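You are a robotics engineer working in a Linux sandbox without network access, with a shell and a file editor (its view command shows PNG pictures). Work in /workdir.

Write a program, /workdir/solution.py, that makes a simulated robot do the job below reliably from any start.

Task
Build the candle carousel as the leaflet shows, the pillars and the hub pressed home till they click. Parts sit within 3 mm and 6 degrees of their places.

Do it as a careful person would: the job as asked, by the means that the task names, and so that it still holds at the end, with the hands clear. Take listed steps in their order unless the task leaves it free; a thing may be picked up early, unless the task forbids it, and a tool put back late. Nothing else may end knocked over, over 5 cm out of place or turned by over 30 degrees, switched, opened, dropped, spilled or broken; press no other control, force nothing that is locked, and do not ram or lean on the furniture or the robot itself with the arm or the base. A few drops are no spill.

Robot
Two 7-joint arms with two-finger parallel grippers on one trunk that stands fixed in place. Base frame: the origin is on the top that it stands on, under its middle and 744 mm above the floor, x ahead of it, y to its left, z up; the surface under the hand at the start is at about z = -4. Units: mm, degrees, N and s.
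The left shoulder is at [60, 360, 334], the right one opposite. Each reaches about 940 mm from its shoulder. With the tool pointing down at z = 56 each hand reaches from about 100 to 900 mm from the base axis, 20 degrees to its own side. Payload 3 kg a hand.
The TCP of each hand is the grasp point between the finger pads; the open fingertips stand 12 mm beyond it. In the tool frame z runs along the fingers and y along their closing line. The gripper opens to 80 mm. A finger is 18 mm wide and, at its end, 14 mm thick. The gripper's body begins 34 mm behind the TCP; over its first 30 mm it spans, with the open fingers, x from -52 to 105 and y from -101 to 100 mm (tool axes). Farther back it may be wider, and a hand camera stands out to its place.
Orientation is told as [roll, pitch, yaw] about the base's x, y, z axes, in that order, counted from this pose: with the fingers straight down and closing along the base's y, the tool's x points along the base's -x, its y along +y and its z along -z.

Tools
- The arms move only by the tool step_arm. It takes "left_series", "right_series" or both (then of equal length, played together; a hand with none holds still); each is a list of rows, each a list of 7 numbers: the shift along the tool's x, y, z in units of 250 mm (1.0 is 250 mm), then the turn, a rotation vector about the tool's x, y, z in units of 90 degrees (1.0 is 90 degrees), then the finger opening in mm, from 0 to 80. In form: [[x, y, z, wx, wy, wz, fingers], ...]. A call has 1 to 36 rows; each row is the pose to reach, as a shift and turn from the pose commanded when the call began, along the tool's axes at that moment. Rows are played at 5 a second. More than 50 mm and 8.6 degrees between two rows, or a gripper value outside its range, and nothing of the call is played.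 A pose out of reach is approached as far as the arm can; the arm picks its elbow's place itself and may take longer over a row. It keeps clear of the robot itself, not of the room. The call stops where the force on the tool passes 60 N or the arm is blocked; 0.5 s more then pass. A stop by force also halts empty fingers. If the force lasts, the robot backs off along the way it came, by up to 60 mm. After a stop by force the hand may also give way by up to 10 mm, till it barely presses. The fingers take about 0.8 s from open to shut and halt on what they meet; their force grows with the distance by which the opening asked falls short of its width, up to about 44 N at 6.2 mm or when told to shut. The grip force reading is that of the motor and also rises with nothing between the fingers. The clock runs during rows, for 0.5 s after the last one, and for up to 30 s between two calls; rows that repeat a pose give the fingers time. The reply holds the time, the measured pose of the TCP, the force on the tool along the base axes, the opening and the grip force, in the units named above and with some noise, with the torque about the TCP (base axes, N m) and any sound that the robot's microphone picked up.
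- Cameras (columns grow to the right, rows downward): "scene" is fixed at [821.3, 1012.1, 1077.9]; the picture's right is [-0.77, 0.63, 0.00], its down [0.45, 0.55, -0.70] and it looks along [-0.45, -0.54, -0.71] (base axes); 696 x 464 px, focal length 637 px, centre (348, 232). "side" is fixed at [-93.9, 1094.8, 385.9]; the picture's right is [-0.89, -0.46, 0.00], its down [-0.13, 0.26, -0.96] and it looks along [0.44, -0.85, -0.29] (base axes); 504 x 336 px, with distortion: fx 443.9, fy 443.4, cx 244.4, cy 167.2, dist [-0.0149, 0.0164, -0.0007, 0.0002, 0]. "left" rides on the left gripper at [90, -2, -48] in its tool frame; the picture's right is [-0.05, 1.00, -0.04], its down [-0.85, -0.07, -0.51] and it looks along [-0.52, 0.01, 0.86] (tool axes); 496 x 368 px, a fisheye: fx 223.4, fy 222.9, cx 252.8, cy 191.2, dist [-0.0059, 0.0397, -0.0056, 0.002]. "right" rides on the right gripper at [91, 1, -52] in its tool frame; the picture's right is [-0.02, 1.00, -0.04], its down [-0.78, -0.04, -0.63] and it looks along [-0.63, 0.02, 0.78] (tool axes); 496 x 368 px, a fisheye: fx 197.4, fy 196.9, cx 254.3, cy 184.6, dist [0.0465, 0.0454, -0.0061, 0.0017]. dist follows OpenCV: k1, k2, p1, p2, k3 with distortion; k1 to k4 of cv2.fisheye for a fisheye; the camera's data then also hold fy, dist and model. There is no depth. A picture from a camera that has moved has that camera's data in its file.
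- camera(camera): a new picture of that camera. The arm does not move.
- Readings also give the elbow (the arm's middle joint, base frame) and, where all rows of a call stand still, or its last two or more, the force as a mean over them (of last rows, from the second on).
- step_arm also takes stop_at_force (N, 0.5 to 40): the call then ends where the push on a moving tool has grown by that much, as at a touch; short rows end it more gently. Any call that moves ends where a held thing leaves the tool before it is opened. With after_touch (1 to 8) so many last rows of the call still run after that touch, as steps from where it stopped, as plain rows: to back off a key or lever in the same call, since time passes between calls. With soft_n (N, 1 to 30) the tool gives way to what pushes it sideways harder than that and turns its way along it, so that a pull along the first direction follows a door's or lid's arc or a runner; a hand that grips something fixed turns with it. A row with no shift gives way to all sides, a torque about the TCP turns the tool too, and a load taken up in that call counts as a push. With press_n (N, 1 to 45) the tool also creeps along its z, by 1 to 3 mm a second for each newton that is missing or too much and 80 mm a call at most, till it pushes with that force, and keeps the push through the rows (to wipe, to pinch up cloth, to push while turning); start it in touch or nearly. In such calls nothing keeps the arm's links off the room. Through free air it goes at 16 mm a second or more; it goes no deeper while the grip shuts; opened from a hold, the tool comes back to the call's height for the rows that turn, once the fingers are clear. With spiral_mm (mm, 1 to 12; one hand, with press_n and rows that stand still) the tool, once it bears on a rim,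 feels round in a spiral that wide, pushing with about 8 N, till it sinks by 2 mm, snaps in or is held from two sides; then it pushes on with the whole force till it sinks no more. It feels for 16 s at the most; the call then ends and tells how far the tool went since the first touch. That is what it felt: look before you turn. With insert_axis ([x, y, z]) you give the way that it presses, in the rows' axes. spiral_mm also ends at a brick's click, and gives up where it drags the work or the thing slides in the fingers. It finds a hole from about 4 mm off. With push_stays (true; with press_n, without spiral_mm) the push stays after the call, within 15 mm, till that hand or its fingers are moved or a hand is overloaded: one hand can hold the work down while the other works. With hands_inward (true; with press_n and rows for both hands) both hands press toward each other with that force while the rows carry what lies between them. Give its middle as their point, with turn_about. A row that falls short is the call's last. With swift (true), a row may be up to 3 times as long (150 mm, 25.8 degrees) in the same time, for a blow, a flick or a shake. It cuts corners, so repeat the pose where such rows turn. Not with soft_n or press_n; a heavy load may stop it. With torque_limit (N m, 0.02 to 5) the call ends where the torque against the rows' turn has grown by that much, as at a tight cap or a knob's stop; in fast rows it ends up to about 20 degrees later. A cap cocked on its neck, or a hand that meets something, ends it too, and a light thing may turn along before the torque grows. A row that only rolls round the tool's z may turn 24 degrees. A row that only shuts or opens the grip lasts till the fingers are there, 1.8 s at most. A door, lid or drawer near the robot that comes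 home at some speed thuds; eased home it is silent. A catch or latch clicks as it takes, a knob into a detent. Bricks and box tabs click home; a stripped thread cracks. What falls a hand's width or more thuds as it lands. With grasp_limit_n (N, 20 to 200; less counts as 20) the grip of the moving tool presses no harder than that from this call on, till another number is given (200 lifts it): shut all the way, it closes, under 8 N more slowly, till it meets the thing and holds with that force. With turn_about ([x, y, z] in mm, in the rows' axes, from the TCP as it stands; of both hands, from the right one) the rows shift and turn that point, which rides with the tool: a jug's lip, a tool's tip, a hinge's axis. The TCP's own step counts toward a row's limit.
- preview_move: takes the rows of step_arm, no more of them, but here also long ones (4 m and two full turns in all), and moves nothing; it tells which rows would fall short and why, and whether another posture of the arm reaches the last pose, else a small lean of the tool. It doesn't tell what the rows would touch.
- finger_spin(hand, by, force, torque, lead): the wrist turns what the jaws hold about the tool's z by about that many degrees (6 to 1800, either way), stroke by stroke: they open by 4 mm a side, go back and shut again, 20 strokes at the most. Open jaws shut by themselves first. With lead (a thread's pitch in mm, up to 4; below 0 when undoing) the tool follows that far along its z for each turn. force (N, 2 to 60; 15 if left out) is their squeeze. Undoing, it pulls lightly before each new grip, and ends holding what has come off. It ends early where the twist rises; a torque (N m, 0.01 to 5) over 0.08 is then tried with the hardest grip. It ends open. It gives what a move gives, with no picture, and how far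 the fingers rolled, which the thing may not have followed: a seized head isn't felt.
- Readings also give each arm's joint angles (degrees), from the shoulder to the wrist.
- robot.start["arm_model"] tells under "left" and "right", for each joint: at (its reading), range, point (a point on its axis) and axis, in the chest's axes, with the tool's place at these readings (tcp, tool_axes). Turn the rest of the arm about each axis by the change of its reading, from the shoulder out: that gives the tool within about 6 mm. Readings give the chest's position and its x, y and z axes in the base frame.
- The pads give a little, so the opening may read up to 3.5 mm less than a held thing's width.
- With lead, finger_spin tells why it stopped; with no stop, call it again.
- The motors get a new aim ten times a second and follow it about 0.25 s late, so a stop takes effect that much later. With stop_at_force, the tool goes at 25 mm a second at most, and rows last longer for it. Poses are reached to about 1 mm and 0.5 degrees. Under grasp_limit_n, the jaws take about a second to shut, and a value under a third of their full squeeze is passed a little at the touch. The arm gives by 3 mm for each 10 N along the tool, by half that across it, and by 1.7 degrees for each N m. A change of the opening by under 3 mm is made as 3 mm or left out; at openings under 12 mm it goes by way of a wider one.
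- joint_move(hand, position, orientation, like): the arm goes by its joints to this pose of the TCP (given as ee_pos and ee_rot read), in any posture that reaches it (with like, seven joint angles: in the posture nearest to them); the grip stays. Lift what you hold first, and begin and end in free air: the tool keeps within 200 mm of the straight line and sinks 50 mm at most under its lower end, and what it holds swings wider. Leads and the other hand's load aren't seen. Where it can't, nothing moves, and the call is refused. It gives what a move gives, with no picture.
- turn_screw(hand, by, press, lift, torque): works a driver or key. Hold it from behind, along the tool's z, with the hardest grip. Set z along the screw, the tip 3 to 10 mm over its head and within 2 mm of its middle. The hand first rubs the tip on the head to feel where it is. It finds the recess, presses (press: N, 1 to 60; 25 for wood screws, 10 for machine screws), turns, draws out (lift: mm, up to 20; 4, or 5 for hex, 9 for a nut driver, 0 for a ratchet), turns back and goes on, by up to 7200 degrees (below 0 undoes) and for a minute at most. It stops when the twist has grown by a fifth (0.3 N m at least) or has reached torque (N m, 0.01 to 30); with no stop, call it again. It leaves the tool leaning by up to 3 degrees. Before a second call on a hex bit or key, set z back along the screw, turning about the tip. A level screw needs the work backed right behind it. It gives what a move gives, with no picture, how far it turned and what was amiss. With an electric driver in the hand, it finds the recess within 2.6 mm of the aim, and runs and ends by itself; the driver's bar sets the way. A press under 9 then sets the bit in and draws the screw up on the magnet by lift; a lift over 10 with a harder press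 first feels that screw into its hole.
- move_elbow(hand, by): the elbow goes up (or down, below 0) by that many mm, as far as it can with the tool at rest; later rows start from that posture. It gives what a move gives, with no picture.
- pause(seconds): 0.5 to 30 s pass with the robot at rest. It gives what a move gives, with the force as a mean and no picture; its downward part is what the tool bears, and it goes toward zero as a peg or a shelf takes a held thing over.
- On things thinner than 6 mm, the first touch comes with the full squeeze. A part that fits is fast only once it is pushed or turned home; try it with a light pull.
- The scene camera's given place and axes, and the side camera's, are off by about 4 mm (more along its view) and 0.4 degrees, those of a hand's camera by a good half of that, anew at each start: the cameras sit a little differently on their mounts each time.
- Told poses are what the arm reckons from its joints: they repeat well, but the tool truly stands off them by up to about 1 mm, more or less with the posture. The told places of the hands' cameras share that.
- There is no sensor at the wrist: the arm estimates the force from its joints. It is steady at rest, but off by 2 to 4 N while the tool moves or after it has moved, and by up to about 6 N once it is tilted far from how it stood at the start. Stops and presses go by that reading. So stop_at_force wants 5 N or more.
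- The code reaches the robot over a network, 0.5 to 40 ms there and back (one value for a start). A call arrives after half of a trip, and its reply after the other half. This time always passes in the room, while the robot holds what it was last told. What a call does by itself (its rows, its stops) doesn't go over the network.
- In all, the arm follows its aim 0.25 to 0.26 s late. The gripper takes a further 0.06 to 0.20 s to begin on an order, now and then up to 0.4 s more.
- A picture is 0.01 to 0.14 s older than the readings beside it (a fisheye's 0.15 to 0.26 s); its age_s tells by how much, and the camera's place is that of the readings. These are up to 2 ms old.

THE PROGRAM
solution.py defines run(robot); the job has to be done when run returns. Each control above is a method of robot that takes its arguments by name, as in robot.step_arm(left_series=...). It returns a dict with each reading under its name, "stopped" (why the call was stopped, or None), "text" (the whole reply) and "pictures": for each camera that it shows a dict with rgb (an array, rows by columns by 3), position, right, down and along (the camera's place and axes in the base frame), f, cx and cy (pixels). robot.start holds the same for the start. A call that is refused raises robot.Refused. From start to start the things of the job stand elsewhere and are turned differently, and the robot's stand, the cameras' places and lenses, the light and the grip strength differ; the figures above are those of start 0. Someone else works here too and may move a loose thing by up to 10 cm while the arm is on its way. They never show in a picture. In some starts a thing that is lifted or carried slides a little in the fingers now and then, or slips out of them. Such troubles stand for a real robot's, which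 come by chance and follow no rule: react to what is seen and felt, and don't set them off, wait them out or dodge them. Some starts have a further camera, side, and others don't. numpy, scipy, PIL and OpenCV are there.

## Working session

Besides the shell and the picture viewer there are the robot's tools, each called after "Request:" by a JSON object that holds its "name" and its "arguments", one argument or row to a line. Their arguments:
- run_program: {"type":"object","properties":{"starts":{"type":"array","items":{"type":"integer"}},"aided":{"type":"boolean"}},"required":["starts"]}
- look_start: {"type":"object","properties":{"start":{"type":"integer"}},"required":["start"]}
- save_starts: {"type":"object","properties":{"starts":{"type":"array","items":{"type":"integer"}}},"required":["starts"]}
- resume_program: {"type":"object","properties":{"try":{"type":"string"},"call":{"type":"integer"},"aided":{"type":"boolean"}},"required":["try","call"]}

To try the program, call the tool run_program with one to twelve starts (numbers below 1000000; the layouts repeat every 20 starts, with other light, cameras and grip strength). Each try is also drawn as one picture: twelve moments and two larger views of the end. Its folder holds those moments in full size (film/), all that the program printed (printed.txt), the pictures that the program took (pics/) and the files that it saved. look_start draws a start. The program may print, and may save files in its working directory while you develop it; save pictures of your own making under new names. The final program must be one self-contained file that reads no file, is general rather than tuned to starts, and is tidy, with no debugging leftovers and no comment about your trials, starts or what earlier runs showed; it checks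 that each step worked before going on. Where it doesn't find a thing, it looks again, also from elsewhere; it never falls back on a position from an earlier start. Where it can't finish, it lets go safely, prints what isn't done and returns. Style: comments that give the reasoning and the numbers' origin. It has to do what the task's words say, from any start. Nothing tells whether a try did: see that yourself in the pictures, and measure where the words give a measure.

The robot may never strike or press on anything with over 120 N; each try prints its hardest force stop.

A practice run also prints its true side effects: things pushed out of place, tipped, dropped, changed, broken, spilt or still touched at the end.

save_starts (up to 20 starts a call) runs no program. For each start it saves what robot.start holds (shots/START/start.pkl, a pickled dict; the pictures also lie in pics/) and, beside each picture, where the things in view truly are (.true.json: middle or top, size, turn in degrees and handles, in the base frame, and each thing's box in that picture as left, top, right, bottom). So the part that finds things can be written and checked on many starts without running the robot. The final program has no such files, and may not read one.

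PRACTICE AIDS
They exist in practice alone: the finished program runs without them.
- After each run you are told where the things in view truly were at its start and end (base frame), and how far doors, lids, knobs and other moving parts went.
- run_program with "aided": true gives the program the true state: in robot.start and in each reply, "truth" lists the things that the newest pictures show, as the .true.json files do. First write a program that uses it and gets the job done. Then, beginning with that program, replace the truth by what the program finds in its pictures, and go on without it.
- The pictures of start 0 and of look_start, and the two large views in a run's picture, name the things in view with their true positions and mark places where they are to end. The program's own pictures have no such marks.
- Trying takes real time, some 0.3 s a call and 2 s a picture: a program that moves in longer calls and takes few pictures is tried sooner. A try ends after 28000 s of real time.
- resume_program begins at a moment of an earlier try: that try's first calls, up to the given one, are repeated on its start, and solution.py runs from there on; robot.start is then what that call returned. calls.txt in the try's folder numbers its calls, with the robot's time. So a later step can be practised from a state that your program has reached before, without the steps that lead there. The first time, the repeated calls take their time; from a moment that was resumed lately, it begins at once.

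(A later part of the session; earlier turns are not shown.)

```bash
cd /workdir && cat src/g_world.py; cat dev/ed.py dev/sum.sh dev/pp.sh
```

```text
# ---------------------------------------------------------------------------
# What is known of the table: every thing's pose, found in pictures
# ---------------------------------------------------------------------------
TRAY_FLOOR = 4.8  # above the table
RIM_TOP, RACK_TOP = 16.0, 27.0  # trays and racks aren't sought; only the fingers go lower than these
RACKED = ("spindle", "candle", "pillar", "vane")  # they stand in the holes of racks
THREADED = ("disc", "crown", "hub")  # they go over the spindle
RACK = Shape(rod("brown", 12, 0, RACK_TOP))  # what hides their feet
TALLEST = 240.0  # the spindle in its bearing; the leaflet is higher only far back
# How many there are of each. They are sought in this order: the bold ones explain their colours first.
COUNTS = {"base": 1, "leaflet": 1, "disc": 1, "crown": 1, "hub": 1, "vane": 6, "pillar": 3, "tree": 1, "candle": 3,
          "toadstool": 1, "bell": 1, "spindle": 1, "tray": 1}
FLAT = ("base", "leaflet", "tray")  # they stand on the table itself and are never lifted
# After this turn about its axis a thing looks the same. The others are round.
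PERIODS = {"base": 120, "crown": 120, "hub": 60, "disc": 360, "vane": 360, "leaflet": 360, "tray": 360, "block": 90}
TABLE = vec(360, 0, 0), (280, 780)  # middle and half sides of what the arms can reach
SEEN = 0.55  # things that are there agree with their outline by 0.7 or more, look-alikes by under 0.5


class Thing:
    """It lies loose (no parent), is held (an arm) or is mounted on another thing."""

    def __init__(self, kind, shape, T, lost=False):
        self.kind, self.shape = kind, shape
        self.parent, self.local, self.seat = None, T, None
        self.lost = lost  # it has left the pose that is kept here
        self.staged = False  # it has been put down once to be gripped anew
        self.doubts = 0  # how often it was taken for gone and found in its place
        self.clutter = np.zeros((0, 3))  # points on the low things around it, once it has left its own place

    @property
    def pose(self):
        return self.local if self.parent is None else self.parent.pose @ self.local

    @pose.setter
    def pose(self, T):
        self.local = T if self.parent is None else inverse(self.parent.pose) @ T

    @property
    def middle(self):
        return apply(self.pose, self.shape.middle)

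    def attach(self, parent, seat=None):
        T = self.pose
        self.parent, self.seat = parent, seat
        self.pose = T

    @property
    def is_lost(self):
        return self.lost or (isinstance(self.parent, Thing) and self.parent.is_lost)

    @property
    def skin(self):
        return apply(self.pose, self.shape.skin)


def nearest(views, point, count=3):
    shown = [view for view in views if view.shows(view.pixels(point))]
    return sorted(shown, key=lambda view: norm(view.eye - point))[:count]


def likeliest(sightings):
    return max(sightings, key=lambda seen: seen.agreement)


def shows_spindle(views, T):
    """Any straight edge fits the spindle's outline, so its colours must show too: a brass collar on a grey rod."""
    def shows(view):
        brass = likeness(View.sample(view.tint, view.pixels(collar)), PAINT["brass"]).max() > 0.5
        return brass and np.median(norm(View.sample(view.tint, view.pixels(shaft))[:, :2])) < 0.1

    collar = apply(T, grid(range(-4, 5, 2), range(-4, 5, 2), range(24, 31)))
    shaft = apply(T, grid([0], [0], range(40, 170)))
    return np.mean([shows(view) for view in views]) > 0.6


class World:
    def __init__(self):
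        self.things = []
        self.table = -4.0  # as the task says; the base then tells it better
        self.surveyed = False
        self.right_edge = 0.0  # the table reaches at least to this y
        self.failures = []  # tool poses at which something went wrong
        self.shapes = {}
        self.resize(0.96)

    @property
    def floor(self):
        """Up to this height there may be things that aren't known."""
        tops = [thing.skin[:, 2].max() if thing.parent else self.table + TRAY_FLOOR + thing.shape.skin[:, 2].max()
                for thing in self.things if thing.is_lost]
        return max([self.table + (TRAY_FLOOR if self.surveyed else TALLEST), *tops])

    def resize(self, scale):
        self.scale = scale
        self.shapes.update({kind: Shape(solids, scale) for kind, solids in SOLIDS.items() if kind != "leaflet"})
        for thing in self.things:
            thing.shape = self.shapes[thing.kind]

    def all(self, kind):
        return [thing for thing in self.things if thing.kind == kind]

    def the(self, kind):
        if not self.all(kind):
            raise Failed(f"the {kind} was not found")
        return self.all(kind)[0]

    def resting(self, without=()):
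        """The things whose places are known and that no hand holds."""
        return [thing for thing in self.things if thing not in without and not thing.is_lost
                and (thing.parent is None or isinstance(thing.parent, Thing))]

    def on_tray(self):
        """The loose parts that lie on the right tray."""
        tray = self.the("tray")
        return [thing for thing in self.resting() if thing.parent is None and thing.kind not in FLAT
                and tray.shape.distance(apply(inverse(tray.pose), [thing.middle]) * (1, 1, 0) + UP)[0] < 0]

    def solids(self, without=()):
        return [(thing.shape, thing.pose) for thing in self.resting(without)]

    def obstacles(self, without=()):
        """Balls (x, y, z, radius) that cover the things."""
        balls = [np.zeros((0, 4))]
        steadied = any(crown.seat for crown in self.all("crown"))
        for thing in self.resting(without):
            points, radius = thing.shape.skin, 0
            if thing.kind == "leaflet":
                sheet = apply(SHEET, grid([0], range(-207, 208, 18), range(0, 300, 17)))
                points, radius = np.vstack([sheet, grid(range(0, 200, 18), (-207, 207), [0])]) * thing.shape.scale, 8
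            elif thing.kind == "spindle" and thing.seat and not steadied:
                radius = 0.015 * points[:, 2]  # it wobbles in its bearing
            balls.append(np.c_[apply(thing.pose, points), np.zeros(len(points)) + radius])
        return np.vstack(balls)

    def stances(self, kind):
        """The poses, over the origin, in which this kind of thing is laid out."""
        foot = 0 if kind in FLAT else {"crown": 11, "vane": 13.2}.get(kind, TRAY_FLOOR)  # on rests, in a rack
        lean = {"spindle": 2.5, "vane": 2}.get(kind, 0)  # the play in their holes
        if kind in ("leaflet", "tray"):
            yaws = range(-40, 41, 4)
        elif kind in PERIODS:
            yaws = range(0, PERIODS[kind], 10 if kind in ("disc", "hub") else 6)
        else:
            yaws = range(0, 360, 30) if lean else [0]
        return [pose(UP * (self.table + foot), turn(UP * yaw) @ turn((0, lean, 0))) for yaw in yaws]

    def tumbles(self, kind):
        """The poses, over the origin, in which it may lie after a fall: on the table, on a thing or over an edge."""
        shape, poses = self.shapes[kind], []
        rests = shape.rests
        if kind not in ("vane", "crown"):  # the others look the same however far they have rolled
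            rests = {round(3 * down[2]): down for down in rests}.values()
        beds = [(0, ground) for ground in (3, 14, 26, 38)] + [(slope, 3) for slope in (-3.5, -2, -1, 1, 2, 3.5)]
        for down, (slope, ground) in product(rests, beds):
            axes = turn_onto(down + 1e-6, -UP)
            length = axes[:, 0 if kind == "vane" else 2]
            axes = turn(unit(np.cross(length + 1e-3, UP)) * slope * min(550 / shape.radius, 15)) @ axes
            T = pose((*-(axes @ shape.middle)[:2], self.table + ground - (shape.skin @ axes[2]).min()), axes)
            poses += [upright((0, 0, 0), yaw) @ T for yaw in range(0, 360, 6)]
        return poses

    def is_fallen(self, kind, T):
        return kind not in FLAT and (lean_of(T) > 7 or abs(T[2, 3] - self.stances(kind)[0][2, 3]) > 7)

    def sight_loose(self, kind, views, guess, without=(), reach=5.0):
        shape = self.shapes[kind]
        middle = apply(guess, shape.middle)
        views = nearest(views, middle, 6 if kind == "leaflet" else 3) or views[-2:]
        lean, guesses = 3 if kind in ("spindle", "vane") else 0.5, [guess]
        doubt, others = (6, 6, 2, lean, lean, 10 * (kind in PERIODS)), self.solids(without)
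        if kind == "crown" or self.is_fallen(kind, guess):  # the crown often lies askew on its rests
            doubt, reach = (6, 6, 6, 9, 9, doubt[5]), 1.6 * reach
            if kind in ("pillar", "candle") and lean_of(guess) > 45 and middle[2] < self.table + 80:
                guesses.append(guess @ pose(2 * shape.middle, turn((180, 0, 0))))  # it looks much alike end for end
        elif kind in RACKED:
            others.append((RACK, pose((*guess[:2, 3], self.table))))
            if kind == "spindle":
                guesses.append(best_lean(shape, views, apply(guess, RACK_TOP * UP), RACK_TOP, others))
        elif kind in ("leaflet", "tray"):
            doubt, reach = (15, 15, 0, 0, 0, 6), 3 * reach
        elif kind == "base":
            doubt = (6, 6, 3, 0, 0, 10)
        about = pose(middle, guess[:3, :3])
        return likeliest(Sighting([(shape, np.eye(4))], views, T, doubt, others, about, reach) for T in guesses)

    def is_free(self, shape, T):
        """Whether a shape can be at T without reaching into a known thing; the tray's holes aren't known."""
        for other, place in self.solids(self.all("tray")) if shape is not self.shapes["tray"] else []:
            if norm(apply(place, other.middle) - apply(T, shape.middle)) < other.radius + shape.radius:
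                for a, b, into in ((shape, other, inverse(place) @ T), (other, shape, inverse(T) @ place)):
                    if b.distance(apply(into, [point for point, _ in a.core])).min() < -1:
                        return False
        return True

    def search(self, kind, views, centre, span, count=1, fallen=False):
        """Up to count sightings, near centre, of things of this kind that aren't known yet."""
        shape, found, tried = self.shapes[kind], [], 0
        if kind == "spindle" and not fallen:
            return self.search_spindle(views, centre, span)
        for guess in likely_places(shape, views, self.tumbles(kind) if fallen else self.stances(kind), centre, span):
            if not self.is_free(shape, guess):
                continue
            if fallen or kind in SPOTS:  # their patches of colour place them only to a centimetre
                middle, doubt = apply(guess, shape.middle), (4, 4, 4, 6, 6, 6) if fallen else (6, 6, 0, 0, 0, 0)
                guess = hunt(shape, nearest(views, middle), guess, doubt, pose(middle), self.solids())
            seen = self.sight_loose(kind, views, guess)
            if 0.3 < seen.agreement < 0.8:
                seen = self.sight_loose(kind, views, seen.pose)
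            if kind == "disc" and seen.agreement > 0.3:  # only the colours of its spots tell these turns apart
                seen = likeliest(self.sight_loose(kind, views, seen.pose @ upright((0, 0, 0), yaw))
                                 for yaw in (0, 120, 240))
            if seen.agreement > SEEN and self.is_free(shape, seen.pose):
                if kind != "spindle" or shows_spindle([line.view for line in seen.lines], seen.pose):
                    found.append(seen)
            found.sort(key=lambda seen: -seen.agreement)
            middles = [apply(seen.pose, shape.middle) for seen in found]
            found = [seen for k, seen in enumerate(found)
                     if all(norm(middles[k] - better) > (30 if kind == "vane" else 12) for better in middles[:k])]
            tried += 1
            if tried > (3 if kind in FLAT else 20) + count or sum(seen.agreement > 0.75 for seen in found) >= count:
                break
        return found[:count]

    def add_missing(self, views, kinds=COUNTS, least=SEEN):
        """Seeks all over the table what hasn't been found yet; tells whether all is known then."""
        for kind in kinds:
            missing = COUNTS[kind] - len(self.all(kind))
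            if missing:
                found = self.search_leaflet(views) if kind == "leaflet" else self.search(kind, views, *TABLE, missing)
                self.things += [Thing(kind, self.shapes[kind], seen.pose) for seen in found
                                if seen.agreement > least or kind in ("spindle", *FLAT)]
        return all(len(self.all(kind)) == COUNTS[kind] for kind in kinds)

    def search_spindle(self, views, centre, span):
        """Steel may be as grey as the table, so the spindle is sought where its block seems to be."""
        found = []
        for block in self.search("block", views, centre, span, 3):
            seen = self.sight_loose("spindle", views, block.pose)
            found += [(2 * block.agreement + seen.agreement, seen)] if seen.agreement > 0.35 else []
        return [max(found, key=lambda pair: pair[0])[1]] if found else []

    def search_leaflet(self, views):
        """It stands behind the base, and its size varies apart from that of the parts."""
        found, behind = [], self.the("base").middle + (330, 0, 0)
        for size in (0.97, 1.0, 1.03, 0.94, 1.06, 0.91, 1.09):
            self.shapes["leaflet"] = shape = Shape(SOLIDS["leaflet"], size)
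            found += [(seen, shape) for seen in self.search("leaflet", views, behind, 260)]
            if any(seen.agreement > 0.8 for seen, _ in found):
                break
        if not found:
            return []
        seen, self.shapes["leaflet"] = max(found, key=lambda pair: pair[0].agreement)
        return [seen]

    def clutter(self, views, centre):
        """Points on the racks, rests and rims around centre: where all views show brown, or a tray's green ends."""
        steps, points = np.arange(-130, 131, 2.5), []
        for height in (RIM_TOP - 2, RACK_TOP - 4):
            cells = (grid(steps, steps, [height]) + (*centre[:2], self.table)).reshape(len(steps), -1, 3)
            counts = np.zeros((3, *cells.shape[:2]))
            for view in nearest(views, centre, 4):
                pixels = view.pixels(cells)
                bare = view.shows(pixels) & view.sees_past(view.load + self.solids(self.all("tray")), cells)
                painted = [likeness(View.sample(view.tint, pixels), PAINT[paint]) > 0.3 for paint in ("brown", "tray")]
                counts += ndimage.binary_erosion(bare) & [bare, *painted]
            seen, brown, green = counts
            table = ndimage.binary_opening((seen > 0) & (brown + green == 0), iterations=3)
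            rim = (green == seen) & ndimage.binary_dilation(table, iterations=3) & (height < RIM_TOP)
            points.append(cells[(seen > 0) & (rim | (brown == seen))])
        return np.vstack(points)

    def is_gone(self, thing, view):
        """Whether the view shows plainly that a thing is no longer where it was."""
        if norm(thing.middle - view.eye) > 420 or thing.doubts > 1 or thing.parent or thing.kind == "leaflet":
            return False
        line = Outline(view, thing.shape, thing.pose, self.solids([thing]) + view.load)
        if len(line.points) < max(15, 0.4 * line.whole):
            return False
        scores, count = line.scores(moved_copies(thing.pose, grid(range(-4, 5), range(-4, 5), [0])), count=50)
        return scores.max() < 0.3 * count

    def rack_has_risen(self, thing, start, before, after):
        """Whether a part that was lifted from start jams in its rack, whose picture then has moved with it."""
        top = grid(range(-40, 41, 2), range(-40, 41, 2), [RACK_TOP]) + (*start[:2, 3], self.table)
        free, looks = True, []
        for view, T, points in ((before, start, top), (after, thing.pose, top),
                                (after, thing.pose, apply(thing.pose @ inverse(start), top))):
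            free &= view.sees_past([(thing.shape, T)], points)
            looks.append(View.sample(view.tint, view.pixels(points)))
        stayed, risen = (norm(look - looks[0])[free].sum() for look in looks[1:])
        return risen < 0.55 * stayed  # the tray's floor, which shows around a small rack, brings the two closer

    def sight_mounted(self, thing, views):
        """The base, or a part on it, together with the parts that are fixed to that one."""
        fixed = [other for other in self.things if other.parent is thing
                 and (thing.kind in ("disc", "hub") or other.kind == "pillar")]
        members = [(thing.shape, np.eye(4))] + [(other.shape, other.local) for other in fixed]
        others = self.solids([thing, *fixed])
        if thing.kind == "base":
            return Sighting(members, views, thing.pose, (6, 6, 0.1, 0, 0, 5), others, reach=5)
        if thing.kind == "spindle":  # it leans in its bearing
            guesses = thing.pose, thing.seat.pose, best_lean(thing.shape, views, thing.seat.pose[:3, 3], 0, others)
            return likeliest(Sighting(members, views, T, (1, 1, 0.5, 2, 2, 0), others, reach=7) for T in guesses)
        # The play in its seat is small, so each fit starts from the seat's middle.
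        guess = pose(thing.seat.pose[:3, 3], thing.pose[:3, :3])
        doubt = (1.5, 1.5, 1, 2, 2, 6 * (thing.kind in PERIODS))
        seen = Sighting(members, views, guess, doubt, others, reach=5)
        if thing.kind in ("disc", "hub") and seen.agreement < 0.8:  # they spin freely, so every turn is tried
            def score(yaw):
                T = guess @ upright((0, 0, 0), yaw)
                found = [Outline(view, shape, T, others + view.load, 5, offset).scores(T[None], 4)
                         for shape, offset in members]
                return sum(score[0] for score, _ in found) / (3 + sum(count for _, count in found)) - abs(yaw) / 2000
            view = max(views, key=lambda view: sum(len(line.points) for line in seen.lines if line.view is view))
            spun = Sighting(members, views, guess @ upright((0, 0, 0), max(range(-180, 180, 6), key=score)),
                            doubt, others, reach=5)
            if spun.agreement > seen.agreement + 0.05:
                return spun
        return seen
def sub(f,a,b):
    import glob
    p=glob.glob(f'/workdir/src/{f}*.py')[0] if '/' not in f else f; s=open(p).read()
    assert s.count(a)==1,(f,s.count(a),a[:80]); open(p,'w').write(s.replace(a,b))
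def span(f,a,z,b):
    "replace from a up to (not including) z"
    import glob
    p=glob.glob(f'/workdir/src/{f}*.py')[0] if '/' not in f else f; s=open(p).read()
    assert s.count(a)==1,(f,s.count(a),a[:80]); i=s.index(a); j=s.index(z,i+1) if z else len(s); open(p,'w').write(s[:i]+b+s[j:])
#!/bin/bash
# sum.sh NNN : problems of all runs of a batch
for d in $(ls -d /workdir/runs/$1_start* | sort -V); do echo "== $(basename $d)"; grep '!!\|RETURNED\|STOPPED\|Error\|Failed:\|heard' $d/printed.txt | grep -v "'heard: snap'" | sed 's/  */ /g' | cut -c1-${3:-140} | uniq -f2 | head -${2:-8}; done
#!/bin/bash
# pp.sh RUN from to [width] : the main lines
grep -v "sight base\|>> step_arm stopped in row.*force" /workdir/runs/$1/printed.txt | awk -F'[][ ]' -v a=${2:-0} -v b=${3:-9999} '!/^\[/ || ($2>=a && $2<=b)' | sed 's/  */ /g; s/true mid-mine//' | cut -c1-${4:-170} | head -50
```

```bash
cd /workdir && grep -n "" runs/056_start4071/printed.txt | sed -n '1,200p' | cut -c1-220 | tail -60; tail -30 runs/056_start4071/calls.txt | cut -c1-260
```

```text
32:[79 123s]   width 5.5 exp 5.6
33:[79 123s] PLACE spindle left [292.   7. 199.] yaw -57 tilt 0 cost 0.0 q [ 57. -14.  -0. 148.   0.  46.   0.] cpu 31
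34:[83 127s]   held spindle agr 0.95 n 100 tcp [0.2 0.4 0.1] rot [0.3 0.3 0. ] foot [ 1.3 -0.4  0.1] w 5.5 
35:[83 127s]   sight base agr 0.96 n 374 d [-0.2  0.2 -0. ] rot [0. 0. 0.]  
36:[89 131s]   held spindle agr 0.93 n 100 tcp [ 0. -0.  0.] rot [-0. -0.  0.] foot [0. 0. 0.] w 5.5 
37:[89 131s]   sight base agr 0.97 n 769 d [-0.1 -0.1 -0. ] rot [ 0.  0. -0.]  
38:[94 137s] >> step_arm stopped in row 12 (left hand): the force on the tool changed by as much as was asked; the commanded pose now lies on the row's line, as far along as the tool got []
39:[95 138s]   feel miss [-0.2 -0.3  1.7] dF [-0.1  1.3  6.3]
40:[99 141s]   sight base agr 0.97 n 375 d [ 0.   0.1 -0. ] rot [0. 0. 0.]  
41:[99 141s]   check spindle agr 0.81 n 77 in seat [-0.1  0.1  0.1] lean 2.5 yaw -0.0 
42:[99 141s]   sight base agr 0.97 n 375 d [ 0. -0. -0.] rot [ 0.  0. -0.]  
43:[99 141s]   sight spindle agr 0.81 n 77 d [-0.1 -0.   0. ] rot [  2.8   0.6 102. ] in seat [-0.1  0.1  0.1] lean 2.5 yaw -0.0 
44:[102 151s] PICK disc right [238. 236.  35.] yaw 125 tilt -10 cost 0.5 q [ 72.  32.   1. 115.  16.  28. -67.] cpu 35
45:[107 159s]   sight disc agr 0.91 n 426 d [-1.4 -0.2 -0.5] rot [-0.4 -0.   0.9]  
46:[109 162s]   feel miss [0.6 0.2 0.3] dF [-0.6  3.   0.6]
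47:[111 162s]   sight disc agr 0.93 n 874 d [-0.   0.1  0.1] rot [-0.1 -0.1  0. ]  
48:[117 167s]   width 15.6 exp 15.9
49:[117 167s] PLACE disc right [230.  38.  68.] yaw -9 tilt -10 cost 0.7 q [ 69.  10.  -3. 150. -27.  20. 101.] cpu 36
50:[122 176s]   held disc agr 0.99 n 408 tcp [-0.2  0.2  0.5] rot [-0.   0.3  0.2] foot [-0.1  0.2  0.4] w 15.6 
51:[122 176s]   sight base agr 0.97 n 218 d [ 0.4  1.8 -0. ] rot [0.  0.  1.1]  
52:[128 180s]   held disc agr 0.98 n 408 tcp [-0.  0.  0.] rot [-0.  0.  0.] foot [-0.  0.  0.] w 15.6 
53:[128 180s]   sight base agr 0.98 n 452 d [ 0.  -0.2 -0. ] rot [0. 0. 0.]  
54:[133 184s]   feel miss [0.2 0.6 1.1] dF [-1.9 -0.8  3.5]
55:[137 187s]   sight base agr 0.97 n 333 d [-0.3  0.1 -0. ] rot [0. 0. 0.]  
56:[137 187s]   check disc agr 0.99 n 440 in seat [ 0.5  0.2 -0.2] lean 0.0 yaw -120.1 
57:[137 187s] PICK disc right [229.  38.  62.] yaw 70 tilt 71 cost 15.4 q [ 68.  46.  -0.  93.  -2. 112.  -2.] cpu 37
58:[140 190s] !! Setback with the disc: joint_move was refused: it found no way there; nothing moved
59:[140 190s] PICK disc right [229.  38.  62.] yaw 70 tilt 71 cost 25.4 q [ 68.  46.  -0.  93.  -2. 112.  -2.] cpu 40
60:[140 190s] !! Setback with the disc: the right arm has no free way
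61:[140 190s] PICK disc right [229.  38.  62.] yaw 70 tilt 71 cost 35.4 q [ 68.  46.  -0.  93.  -2. 112.  -2.] cpu 44
62:[141 190s] !! Setback with the disc: joint_move was refused: it found no way there; nothing moved
63:[141 190s] PICK disc right [229.  38.  62.] yaw 70 tilt 71 cost 45.4 q [ 68.  46.  -0.  93.  -2. 112.  -2.] cpu 49
64:[141 190s] !! Setback with the disc: the right arm has no free way
65:[141 190s] PICK disc right [229.  38.  62.] yaw 70 tilt 71 cost 55.4 q [ 68.  46.  -0.  93.  -2. 112.  -2.] cpu 54
66:[142 190s] !! Setback with the disc: joint_move was refused: it found no way there; nothing moved
67:[142 190s] PICK disc right [229.  38.  62.] yaw 70 tilt 71 cost 65.4 q [ 68.  46.  -0.  93.  -2. 112.  -2.] cpu 59
68:[142 190s] !! Setback with the disc: the right arm has no free way
69:[142 190s] PICK disc right [229.  38.  62.] yaw 70 tilt 71 cost 75.4 q [ 68.  46.  -0.  93.  -2. 112.  -2.] cpu 64
70:[143 190s] !! Setback with the disc: joint_move was refused: it found no way there; nothing moved
71:[143 190s] PICK disc right [229.  38.  62.] yaw 70 tilt 71 cost 85.4 q [ 68.  46.  -0.  93.  -2. 112.  -2.] cpu 69
72:[143 190s] !! Setback with the disc: the right arm has no free way
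73:[143 190s] PICK disc right [229.  38.  62.] yaw 70 tilt 71 cost 95.4 q [ 68.  46.  -0.  93.  -2. 112.  -2.] cpu 74
74:[144 190s] !! Setback with the disc: joint_move was refused: it found no way there; nothing moved
75:[144 190s] PICK disc right [229.  38.  62.] yaw 70 tilt 71 cost 105.4 q [ 68.  46.  -0.  93.  -2. 112.  -2.] cpu 78
76:[144 190s] !! Setback with the disc: the right arm has no free way
77:[144 190s] PICK disc right [229.  38.  62.] yaw 70 tilt 71 cost 115.4 q [ 68.  46.  -0.  93.  -2. 112.  -2.] cpu 83
78:[145 190s] !! Setback with the disc: joint_move was refused: it found no way there; nothing moved
79:[145 190s] PICK disc right [229.  38.  62.] yaw 70 tilt 71 cost 125.4 q [ 68.  46.  -0.  93.  -2. 112.  -2.] cpu 88
80:[145 190s] !! Setback with the disc: the right arm has no free way
81:[145 190s] PICK disc right [229.  38.  62.] yaw 70 tilt 71 cost 135.4 q [ 68.  46.  -0.  93.  -2. 112.  -2.] cpu 93
82:[146 190s] !! Setback with the disc: joint_move was refused: it found no way there; nothing moved
83:[146 190s] PICK disc right [229.  38.  62.] yaw 70 tilt 71 cost 145.4 q [ 68.  46.  -0.  93.  -2. 112.  -2.] cpu 97
84:[146 190s] !! Setback with the disc: the right arm has no free way
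85:[146 190s] PICK disc right [229.  38.  62.] yaw 70 tilt 71 cost 155.4 q [ 68.  46.  -0.  93.  -2. 112.  -2.] cpu 102
86:[147 190s] !! Setback with the disc: joint_move was refused: it found no way there; nothing moved
87:[147 190s] PICK disc right [229.  38.  62.] yaw 70 tilt 71 cost 165.4 q [ 68.  46.  -0.  93.  -2. 112.  -2.] cpu 106
88:[147 190s] !! Setback with the disc: the right arm has no free way
89:[150 265s] !! Not done: the right arm has no free way; not mounted: disc, toadstool, bell, tree, candle, candle, candle, pillar, pillar, pillar, crown, hub, vane, vane, vane, vane, vane, vane
90:[150 265s] RETURNED
91:                                                                                                                                                                                                                         
113 164.1 s step_arm
114 164.8 s step_arm
115 165.5 s step_arm
116 166.6 s step_arm
117 167.3 s step_arm
118 168.6 s step_arm
119 172.8 s joint_move
120 174.9 s step_arm
121 175.9 s pause
122 175.9 s camera
123 176.8 s step_arm
124 177.7 s step_arm
125 178.4 s step_arm
126 179.1 s step_arm
127 180.1 s pause
128 180.1 s camera
129 181.0 s step_arm
130 181.7 s step_arm
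131 182.4 s step_arm
132 183.2 s step_arm
133 184.1 s step_arm
134 185.2 s step_arm
135 186.1 s step_arm
136 187.1 s pause
137 187.1 s camera
138 188.8 s step_arm
139 189.9 s step_arm
140 260.3 s step_arm
141 262.8 s joint_move
142 265.2 s joint_move
```

```bash
cd /workdir && cat src/i_plan.py; cat dev/snapl.py; python3 dev/calls.py 056_start4071 right 134 152 | cut -c1-260
```

```text
# ---------------------------------------------------------------------------
# Planning one part's move: which part, which seat, which arm, and from which side
# ---------------------------------------------------------------------------
class Seat:
    """A place on another thing. The part goes in over its last depth mm and fits again after period degrees."""

    def __init__(self, kind, owner, local, depth, period):
        self.kind, self.owner, self.local, self.depth, self.period = kind, owner, local, depth, period

    @property
    def pose(self):
        return self.owner.pose @ self.local

    def height_of(self, thing):
        return (inverse(self.pose) @ thing.pose)[2, 3]


# point: lies between the pads. width: of the part there. opening: on the way to it.
# tilts: of the hand against the part's axis, the best first. turns: about that axis.
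Grip = namedtuple("Grip", "point width opening tilts turns", defaults=[range(0, 360, 6)])
STEEP = (0, 10, -10, 17, 24, -20, 32, 40, 48)
LEANING = (20, 25, 15, 30, 36, 42, 50, -20, -30, 8, -10, 0)  # the wrist leans away from the spindle
VANE_BLOCK = (18.5, 0, 34)
# Each kind's grips, the best first; the higher ones keep the gripper's body over close neighbours.
GRIPS = {
    # Tall parts are held as far down as that body, 34 mm behind the TCP, allows.
    "spindle": [Grip((0, 0, 192), 6, 28, STEEP)],
    "pillar": [Grip((0, 0, 148), 16, 36, STEEP, range(0, 360, 12))],
    "disc": [Grip((0, 0, 34), 17, 32, STEEP), Grip((0, 0, 39), 17, 32, STEEP)],
    "toadstool": [Grip((0, 0, 41), 28, 44, LEANING), Grip((0, 0, 45), 28, 38, LEANING)],
    "bell": [Grip((0, 0, 39), 20, 40, LEANING), Grip((0, 0, 44), 19, 32, LEANING)],
    # At the rims of its tiers; its slopes would squeeze it out.
    "tree": [Grip((0, 0, 33.5), 22.8, 40, LEANING), Grip((0, 0, 49), 15.8, 30, LEANING)],
    "candle": [Grip((0, 0, z), 14, 30, LEANING, range(0, 360, 12)) for z in (56, 66)],
    "crown": [Grip((0, 0, 22), 28, 44, STEEP)],
    "hub": [Grip((0, 0, 34), 58, 76, STEEP, range(0, 360, 15)), Grip((0, 0, 42), 58, 70, STEEP)],
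    "vane": [Grip(VANE_BLOCK, 12, 28, STEEP, (0, 180))],
}
# On its way down the spindle the disc is held from the side: below 65 degrees the spindle meets the camera.
SIDE_GRIP = Grip((0, 0, 28), 17, 28, (71,))
# A part that has fallen over is taken by its foot, which leaves the usual grip free for the other hand.
UPENDED = [sign * tilt for tilt in (*range(100, 181, 10), *range(90, 39, -10)) for sign in (1, -1)]
FOOT_GRIPS = {
    **dict.fromkeys(SPOTS, [Grip((0, 0, 3.5), 22, 42, UPENDED)]),
    "spindle": [Grip((0, 0, z), 6, 20, UPENDED) for z in (60, 100, 140)],
    "pillar": [Grip((0, 0, z), 16.5, 28, UPENDED) for z in (95, 60, 120, 24)],
    "candle": [Grip((0, 0, z), 14, 26, UPENDED) for z in (22, 8)],
    "crown": [Grip(polar(50, angle, 4.5), 14.6, 32, UPENDED, (angle, angle + 180)) for angle in (90, 210, 330)],
    "hub": [Grip((0, 0, 1), 17, 34, UPENDED)],
    "vane": [Grip((0, 0, z), 8, 24, UPENDED, (90, 270)) for z in (5, 2)],
    "disc": [],
}
RACK_GRIP = Grip((0, 0, 27), 22, 46, (0,))
HAND_GAP = 130  # from this far apart one hand goes straight to the other
DETOUR = 40  # the cost of putting a part down elsewhere first; that of a grasp with hardly any room is 24
EASY_REACH = 300  # nearer to its shoulder a hand comes down to the table only with a tilt of 20 degrees or more


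class Stand:
    """The hand at one end of a move: at grasp in the frame of its subject, which is a thing or a seat."""

    def __init__(self, arm, subject, grasp, opening, rise, balls):
        self.arm, self.subject, self.grasp, self.rise, self.balls = arm, subject, grasp, rise, balls
        self.tool, self.cost, self.hand = subject.pose @ grasp, np.inf, arm.hand(opening)
        self.depth = 12  # how far the fingertips reach past the point that they are to hold
        loose = isinstance(subject, Thing) and subject.parent is None
        if loose:  # a part that lies flat is taken with the very tips, which just clear its ground
            sunk = max(subject.skin[:, 2].min() + 1 - apply(self.tool, self.hand.skin)[:, 2].min(), 0)
            if sunk > 13:
                return
            self.tool, self.depth = shifted(self.tool, UP * sunk), self.depth - sunk
            self.grasp = inverse(subject.pose) @ self.tool
        wrist = apply(self.tool, (0, 0, -215)) - arm.chain.shoulder
        if norm(wrist[:2]) > 200 and norm(wrist) < 800:
            body = apply(self.tool, self.hand.skin[self.hand.skin[:, 2] < -30])
            ground = arm.world.table + (RACK_TOP if loose else RIM_TOP)
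            gap = min(arm.gap(self.hand, self.tool, balls), body[:, 2].min() - ground)
            # The pictures place things to 2 mm; from 14 mm on, more room is worth nothing.
            if gap > 2:
                self.cost = max(14 - gap, 0) ** 2 / 6 + max(norm(wrist) - 620, 0) / 15
                self.cost += abs(wrap(bearing(self.tool[:3, 1]) - 90 - bearing(wrist))) / 120  # the wrist's roll
                self.cost += 10 * sum(np.abs((self.tool - T) / (1, 1, 1, 50)).max() < 0.4 for T in arm.world.failures)

    @property
    def retreat(self):
        """The shifts by which the hand leaves a part that it has placed; from the side it first clears the spindle."""
        if isinstance(self.subject, Thing):
            return []
        back = -30 * self.tool[:3, 2]
        return [back, back + 45 * UP] if self.subject.kind == "disc" and self.subject.depth else [45 * UP]

    @cached_property
    def posture(self):
        """The joints rise mm above this stand, if the arm can come straight down from there; else None.

        Near the shoulder, or in the other hand, a part can be reached only along the tilted fingers.
        """
        arm, back = self.arm, -self.tool[:3, 2]
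        ways = [UP, back / back[2]] if isinstance(self.subject, Thing) and back[2] > 0.6 else [UP]
        if self.subject is arm.other.held:
            ways = [back]
        for way, joints in product(ways, arm.chain.postures(self.tool)):
            lifts = np.linspace(0, self.rise, 3 + int(self.rise / 80))
            for shift in [*self.retreat, *np.outer(lifts, way)]:
                T = shifted(self.tool, shift)
                joints = arm.chain.solve(T, joints)
                if not arm.chain.is_easy(joints) or arm.link_gap(joints, self.balls) < 8:
                    break
                if arm.gap(self.hand, T, self.balls) < 0:
                    break
                if shift[:2].any() and arm.gap(arm.hand(40), T, self.balls) < 2:
                    break
            else:
                if arm.can_leave(joints, self.balls):
                    return joints
        return None

    def confirm(self, tool):
        """The clearances hold only near the pose for which they were worked out."""
        change = inverse(self.tool) @ tool
        if norm(change[:3, 3]) > 12 or norm(turn_of(change[:3, :3])) > 10:
            raise Changed("a close look calls for another plan")

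    def corrected(self):
        """The tool's pose at the thing as it was seen last. The hub is round, so its turn doesn't count."""
        T, planned = self.subject.pose, self.tool @ inverse(self.grasp)
        if self.subject.kind == "hub":
            T = pose(T[:3, 3], turn_onto(planned[:3, 2], T[:3, 2]) @ planned[:3, :3])
        self.confirm(T @ self.grasp)
        return T @ self.grasp

    @property
    def strain(self):
        """The posture's cost: a swung or folded elbow, a twisted or straight wrist leave few ways out."""
        if self.posture is None:
            return np.inf
        _, _, swing, fold, twist, bend, _ = self.posture
        excess = abs(swing) - 15, fold - 160, fold - 168, abs(twist) - 50, 10 - bend
        trapped = isinstance(self.subject, Thing) and not self.arm.laden(
            self.subject.shape, inverse(self.grasp)).can_leave(self.posture, self.balls)
        return np.maximum(excess, 0) @ (0.2, 0.3, 2, 0.1, 0.3) + 12 * trapped


Move = namedtuple("Move", "cost pick place grip")
NO_MOVE = Move(np.inf, None, None, None)


def cheapest(moves, best):
    """The cheapest of these moves and the best one so far; postures take long to find, so they come last."""
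    for move in sorted(moves, key=lambda move: move.cost):
        cost = move.cost
        for end in filter(None, (move.pick, move.place)):
            cost += end.strain if cost < best.cost else 0
        if cost < best.cost:
            best = move._replace(cost=cost)
    return best


def grasp_of(grip, scale, turned, tilt):
    return pose(vec(*grip.point) * scale, tool_axes(turned, tilt))


def plan_picks(world, arm, things, grip, grasps):
    """Yields (key, stand) for the grasps, on each of the things, at which the open hand has room."""
    shape, giver, hand = things[0].shape, arm.other, arm.hand(grip.opening)
    for thing in things:
        in_rack = thing.kind == "vane" and not world.is_fallen("vane", thing.pose)  # its grip ends just above that
        balls = arm.fixtures([thing] + world.all("tray") * in_rack)
        for key, grasp in grasps.items():
            rise = HAND_GAP if giver.held else max(thing.skin[:, 2].max() - (thing.pose @ grasp)[2, 3] + 35, 50)
            stand = Stand(arm, thing, grasp, grip.opening, rise, balls)
            if stand.cost < np.inf:
                room = shape.clearance(hand, stand.grasp)
                for opening in (giver.width, giver.width + 10) if giver.held else ():
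                    room = min(room, 0.5 * giver.hand(opening).clearance(hand, thing.local @ grasp) - 0.5)
                # Where the fingers stand and shut, with 2 mm to spare. A point may be stray, so none forbids a grasp.
                x, y, z = apply(inverse(stand.tool), thing.clutter).T
                hits = np.sum((abs(x) < 11) & (abs(y) > grip.width / 2) & (abs(y) < grip.opening / 2 + 17) & (z < 14))
                stand.cost += 2 * max(3 - room, 0) + min(8 * hits, DETOUR + 15 + hits / 5)
                if room > 0.5:
                    yield key, stand


def plan_move(world, arms, things, seats, grips):
    """The cheapest move of one of the things to one of the seats; a part that is held already has no pick."""
    holder, grip, best = next((arm for arm in arms if arm.held), None), grips[0], NO_MOVE
    # The part will have left its old place, and the side grip is made to pass the spindle.
    passed = things + (world.all("spindle") if grip is SIDE_GRIP else [])
    for rank, tilt in enumerate(grip.tilts[:1] if holder else grip.tilts):
        for arm in [holder] if holder else sorted(arms, key=lambda arm: arm.is_parked):
            reluctance = 2 * rank + arm.is_parked
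            if reluctance >= best.cost:
                continue
            if holder:  # a vane fits only one way round
                turns = [0] if arm.held.kind == "vane" else grip.turns
                grasps = {turned: upright((0, 0, 0), turned) @ inverse(arm.held.local) for turned in turns}
                picks = [(0, None, 0)]
            else:
                grasps = {turned: grasp_of(grip, world.scale, turned, tilt) for turned in grip.turns}
                picks = [(turned, stand, stand.cost) for turned, stand in plan_picks(world, arm, things, grip, grasps)
                         if reluctance + stand.cost < best.cost]
            balls, opening, moves = arm.fixtures(passed), (arm.width if holder else grip.width) + 7, []
            for seat, turned in product(seats, grasps):
                fitting = [(pick, cost) for azimuth, pick, cost in picks if (azimuth - turned) % seat.period == 0]
                if fitting:
                    place = Stand(arm, seat, grasps[turned], opening, seat.depth + 25, balls)
                    moves += [Move(reluctance + cost + place.cost, pick, place, grip) for pick, cost in fitting]
            best = cheapest(moves, best)
    return best if best.place or holder or len(grips) < 2 else plan_move(world, arms, things, seats, grips[1:])


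def ground_grasps(grip, scale, lying):
    """The wide gripper gets down to a lying part only from above and with its closing line about level."""
    grasps = {key: grasp_of(grip, scale, *key) for key in product(grip.turns, grip.tilts)}
    return {key: T for key, T in grasps.items() if abs((lying @ T)[2, 1]) < 0.15 < -(lying @ T)[2, 2]}


def pinches(thing):
    """Grasps across any limb of a lying part, with a level closing line, as {width: {key: grasp}}."""
    found, skin = {}, thing.skin
    spots = apply(thing.pose, [thing.shape.middle, *(point for point, _ in thing.shape.core)])
    spots = spots[np.unique(np.round(spots / 12), axis=0, return_index=True)[1]]
    for index, yaw, tilt in product(range(len(spots)), range(0, 360, 6), (0, 10, -10, 20, 30, 42, 55)):
        tool = pose(spots[index], tool_axes(yaw, tilt))
        x, y, z = apply(inverse(tool), skin).T
        ends = [y[(np.abs(x - half) < 6) & (np.abs(z) < 12) & (np.abs(y) < 40)] for half in (-5, 5)]
        # The pads must lie about flat on it, or they would turn it or squeeze it out.
        if min(map(len, ends)) > 1 and abs(ends[0].max() - ends[1].max()) + abs(ends[0].min() - ends[1].min()) < 5:
            low, high = min(map(min, ends)), max(map(max, ends))
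            grasp = inverse(thing.pose) @ tool @ pose((0, (low + high) / 2, 0))
            found.setdefault(round(high - low), {})[index, yaw, tilt] = grasp
    return {width: grasps for width, grasps in found.items() if 4 < width < 66}


def plan_rescue(world, arms, thing):
    """A pick of a fallen part by its foot; else, to move it to where there is room, wherever the fingers get at it."""
    best = NO_MOVE
    for grip, arm in product(FOOT_GRIPS[thing.kind], arms):
        picks = plan_picks(world, arm, [thing], grip, ground_grasps(grip, world.scale, thing.pose))
        best = cheapest([Move(stand.cost + grip.tilts.index(tilt) / 3, stand, None, grip)
                         for (_, tilt), stand in picks], best)
    moves = []
    for (width, grasps), arm in product(pinches(thing).items() if best.cost > DETOUR else (), arms):
        grip = Grip(None, width / world.scale, width + 12, ())
        for (_, _, tilt), stand in plan_picks(world, arm, [thing], grip, grasps):
            awkwardness = (abs(tilt) + norm(stand.tool[:3, 3] - thing.middle)) / 10
            moves.append(Move(DETOUR + stand.cost + awkwardness, stand, None, grip))
    return cheapest(moves, best)


def plan_rest(world, arm, lying):
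    """A move that sets the held part, as it was lying, on the bare table: between the trays or around the right one.

    Its pick is the one to follow, for which there has to be room too, and best all round, as it may tip or roll.
    """
    thing, base, balls, moves = arm.held, world.the("base"), arm.fixtures(), []
    lying = shifted(lying, -vec(*apply(lying, thing.shape.middle)[:2], apply(lying, thing.shape.skin)[:, 2].min()))
    grip = (FOOT_GRIPS[thing.kind] * int(lean_of(lying) > 45) + GRIPS[thing.kind])[0]
    again = min(ground_grasps(grip, world.scale, lying).values(), key=lambda T: (lying @ T)[2, 2],
                default=inverse(thing.local))
    tall = balls[balls[:, 2] > world.table + 35]
    for x, y, yaw in product(range(180, 581, 40), (30, *range(0, int(world.right_edge) + 60, -45)), range(0, 360, 30)):
        seat = Seat(thing.kind, base, inverse(base.pose) @ upright((x, y, world.table), yaw) @ lying, 0, 360)
        if arm.gap(thing.shape, seat.pose, balls) > 15:
            place = Stand(arm, seat, inverse(thing.local), arm.width + 16, 50, balls)
            pick = Stand(arm, seat, again, grip.opening, 50, balls)
            room = (norm(tall[:, :2] - (x, y)) - tall[:, 3]).min()
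            moves.append(Move(place.cost + pick.cost + max(200 - room, 0) / 20, pick, place, grip))
    return cheapest(moves, NO_MOVE)


def meeting_poses(arm):
    """Yields tool poses, over the carousel, at which the held part and the fingers point alike to the other hand."""
    foot = -arm.held.local[:3, 2]
    facing, half = np.copysign(1, foot[0]), angle_between(foot, UP) / 2
    for more, swing in product((0, 20, -20), (0, 30, -30)):
        yield pose((400, 0, 400), tool_axes(swing - 90 * arm.side * facing, -facing * min(half + more, 85)))


def plan_tray_path(world, arm, vanes):
    """Two poses through which the tray can be slid so that these vanes are far enough from the shoulder, or None."""
    tray, shoulder = world.the("tray"), arm.chain.shoulder
    balls = world.obstacles([tray, *world.on_tray()])
    balls = balls[balls[:, 2] < world.table + 40]
    balls[:, 2] = world.table + 2
    grips = apply(inverse(tray.pose), [apply(vane.pose, VANE_BLOCK) for vane in vanes])

    def moved(x, y, yaw):
        return shifted(tray.pose @ upright((0, 0, 0), yaw), (x, y, 0))

    def gaps(T):
        """To each ball, and to the plate under the arm, which ends 100 mm ahead of the shoulder."""
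        return np.r_[tray.shape.distance(apply(inverse(T), balls[:, :3])) - balls[:, 3],
                     apply(T, tray.shape.skin)[:, 0].min() - shoulder[0] - 100]

    needed = np.minimum(gaps(tray.pose) - 2, 15)
    # The table reaches over 200 mm beyond the tray's far and outer sides. A degree of turn counts like 4 mm.
    goals = sorted(grid(range(0, 201, 20), range(-160, 21, 20), (0, 15, 30)), key=lambda goal: norm(goal * (1, 1, 4)))
    for distance, goal in product((EASY_REACH + 20, EASY_REACH - 10, EASY_REACH - 40), goals[1:]):
        if norm((apply(moved(*goal), grips) - shoulder)[:, :2]).min() > distance:
            for corner in goal * [(0.5, 0.5, 0.5), (0.4, 1, 0.5), (0.2, 1, 0), (0, 1, 0)]:
                way = [*np.linspace(goal, corner, 6), *np.linspace(corner, 0, 6)]
                if all((gaps(moved(*point)) > needed).all() for point in way):
                    return [moved(*corner), moved(*goal)]
    return None


def plan_tray_grip(world, arm, path):
    """The best stand at an empty hole of the rack from which the hand can follow the tray's path."""
    tray, stands = world.the("tray"), []
    balls, beyond = arm.fixtures([tray]), arm.fixtures([tray, *world.on_tray()])
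    for x, yaw in product((125, 75, 25, -25), (0, 180)):
        grasp = pose((vec(x, 0, 0) + RACK_GRIP.point) * world.scale, tool_axes(yaw))
        stand = Stand(arm, tray, grasp, RACK_GRIP.opening, 50, balls)
        if stand.cost + stand.strain < np.inf:
            if all(arm.chain.is_easy(arm.chain.solve(T @ grasp, stand.posture))
                   and arm.gap(arm.hand(RACK_GRIP.opening), T @ grasp, beyond) > 15 for T in path):
                stands.append(stand)
    if not stands:
        raise Failed("the hand can't take the tray")
    return min(stands, key=lambda stand: stand.cost + stand.strain)
"load(run,n): the Builder of a snapshot, with the current src"
import subprocess,pickle,io,zlib,os
def load(run,n):
    p=f'/tmp/sl_{os.getpid()}.py'; subprocess.run(['python3','/workdir/dev/build.py','out='+p],capture_output=True)
    G={'__name__':'sol'}; exec(compile(open(p).read(),p,'exec'),G)
    class R: n=0; clock=0; truth=None
    G['REC']=R()
    b=G['Un'](io.BytesIO(zlib.decompress(pickle.load(open(f'/workdir/runs/{run}/snaps.pkl','rb'))[n]))).load()
    G['upgrade'](b)
    return G,b
134 step_ 229.2 38.7 66.7 F 1.0 0.9 0.7 w 31.7 q 66 15 -1 149 -34 16 105 [0.0, 0.0, 0.0]
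135 step_ 229.1 37.8 111.9 F 1.7 1.5 -1.1 w 31.7 q 64 6 3 151 -26 22 98 [-7.6, 0.0, -44.4]
136 pause 229.2 37.9 111.6 F 1.6 1.5 -1.3 w 31.7 q 64 6 3 151 -26 22 98 
138 step_ 229.2 37.9 111.6 F 1.6 0.8 -0.6 w 27.8 q 64 6 3 151 -26 22 98 [0.0, 0.0, 0.0]
139 step_ 228.3 38.4 231.7 F 2.4 0.7 -1.5 w 27.8 q 64 -12 5 149 -13 41 86 [-19.4, 0.0, -118.2]
140 joint_move it found no way there; nothing moved
141 joint_move it found no way there; nothing moved
142 joint_move it found no way there; nothing moved
143 joint_move it found no way there; nothing moved
144 joint_move it found no way there; nothing moved
145 joint_move it found no way there; nothing moved
146 joint_move it found no way there; nothing moved
147 joint_move it found no way there; nothing moved
148 step_ 227.7 39.2 271.3 F 1.7 0.4 -1.3 w 27.8 q 64 -16 6 147 -11 48 84 [-6.3, 0.2, -39.1]
149 joint 478.8 -343.5 371.2 F 1.6 1.2 -1.2 w 27.8 q 1 -25 3 138 -5 65 41 
150 joint 239.7 -690.3 469.7 F 1.1 0.7 -1.3 w 27.8 q -61 -33 -1 130 0 83 -1 
```

```bash
cd /workdir && grep -l "was refused" runs/0[345]*/printed.txt | while read f; do echo $f $(grep -c "was refused" $f); done; cat src/c_kin.py
```

```text
runs/042_start7/printed.txt 1
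runs/043_start30/printed.txt 1
runs/047_start57/printed.txt 1
runs/048_start60/printed.txt 2
runs/049_start60/printed.txt 1
runs/051_start72/printed.txt 1
runs/051_start81/printed.txt 1
runs/054_start91/printed.txt 3
runs/056_start4071/printed.txt 8

class Chain:
    """An arm's kinematics, from robot.start["arm_model"]; it serves to choose postures."""

    def __init__(self, model, chest):
        self.zero = np.array(model["at"], float)
        self.low, self.high = np.array(model["range"], float).T
        self.points = apply(chest, model["point"])
        self.axes = unit(np.array(model["axis"], float) @ chest[:3, :3].T)
        tool = Rotation.from_matrix(np.array(model["tool_axes"], float).T).as_matrix()
        self.tool = chest @ pose(model["tcp"], tool)
        self.shoulder = self.points[0]

    def forward(self, joints):
        """The tool's pose, and a point on each joint's axis with that axis."""
        R, t = np.eye(3), np.zeros(3)
        points, axes = np.empty((7, 3)), np.empty((7, 3))
        for i, change in enumerate(joints - self.zero):
            points[i], axes[i] = R @ self.points[i] + t, R @ self.axes[i]
            R = R @ turn(self.axes[i] * change)
            t = points[i] - R @ self.points[i]
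        return pose(t, R) @ self.tool, points, axes

    def is_easy(self, joints):
        """Whether every joint has some degrees left; nearer to a limit the robot swings its elbow out."""
        return joints is not None and np.minimum(joints - self.low, self.high - joints).min() > 2.5

    def solve(self, goal, seed, tidying=0):
        """Joints near seed that reach goal, or None.

        For the first tidying steps the spare freedom raises the elbow (third joint to 0) and avoids limits.
        """
        joints = np.array(seed, float)
        for step in range(tidying + 30):
            T, points, axes = self.forward(joints)
            # 300 mm of shift count like one radian of turn.
            miss = np.r_[(goal[:3, 3] - T[:3, 3]) / 300, cv2.Rodrigues(goal[:3, :3] @ T[:3, :3].T)[0].ravel()]
            if step > tidying and norm(miss) < 0.002:
                return joints
            J = np.vstack([np.cross(axes, T[:3, 3] - points).T / 300, axes.T])
            back = J.T @ np.linalg.inv(J @ J.T + 0.002 * np.eye(6))
            change = np.degrees(back @ miss)
            if step < tidying:
                wish = np.clip(joints, self.low + 20, self.high - 20) - joints
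                wish[2] = -0.4 * joints[2]
                change += wish - back @ (J @ wish)
            change *= min(1.0, 25 / max(np.abs(change).max(), 1e-9))
            joints = np.clip(joints + change, self.low + 1, self.high - 1)
        return None

    def postures(self, goal):
        """The distinct elbow-up postures that reach goal, the least twisted forearm first."""
        found = []
        heading = bearing(goal[:3, 3] - 200 * goal[:3, 2] - self.shoulder) * self.axes[0, 2]
        for twist in (0, 100, -100):
            seed = vec(heading, 0, 0, 130, twist, 60, -45)
            # The last joint only rolls the tool, so its seed follows from the roll that is missing.
            T, _, axes = self.forward(seed)
            x_axis = turn_onto(goal[:3, 2], T[:3, 2]) @ goal[:3, 0]
            seed[6] += np.degrees(np.arctan2(np.cross(T[:3, 0], x_axis) @ axes[6], T[:3, 0] @ x_axis))
            joints = self.solve(goal, seed, tidying=14)
            # With a straight wrist and a twisted forearm the arm can hardly lift the tool.
            if not self.is_easy(joints) or abs(joints[2]) > 20 or (joints[5] < 8 and abs(joints[4]) > 30):
                continue
            if all(norm(joints - other) > 40 for other in found):
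                found.append(joints)
        return sorted(found, key=lambda joints: abs(joints[4]))
```

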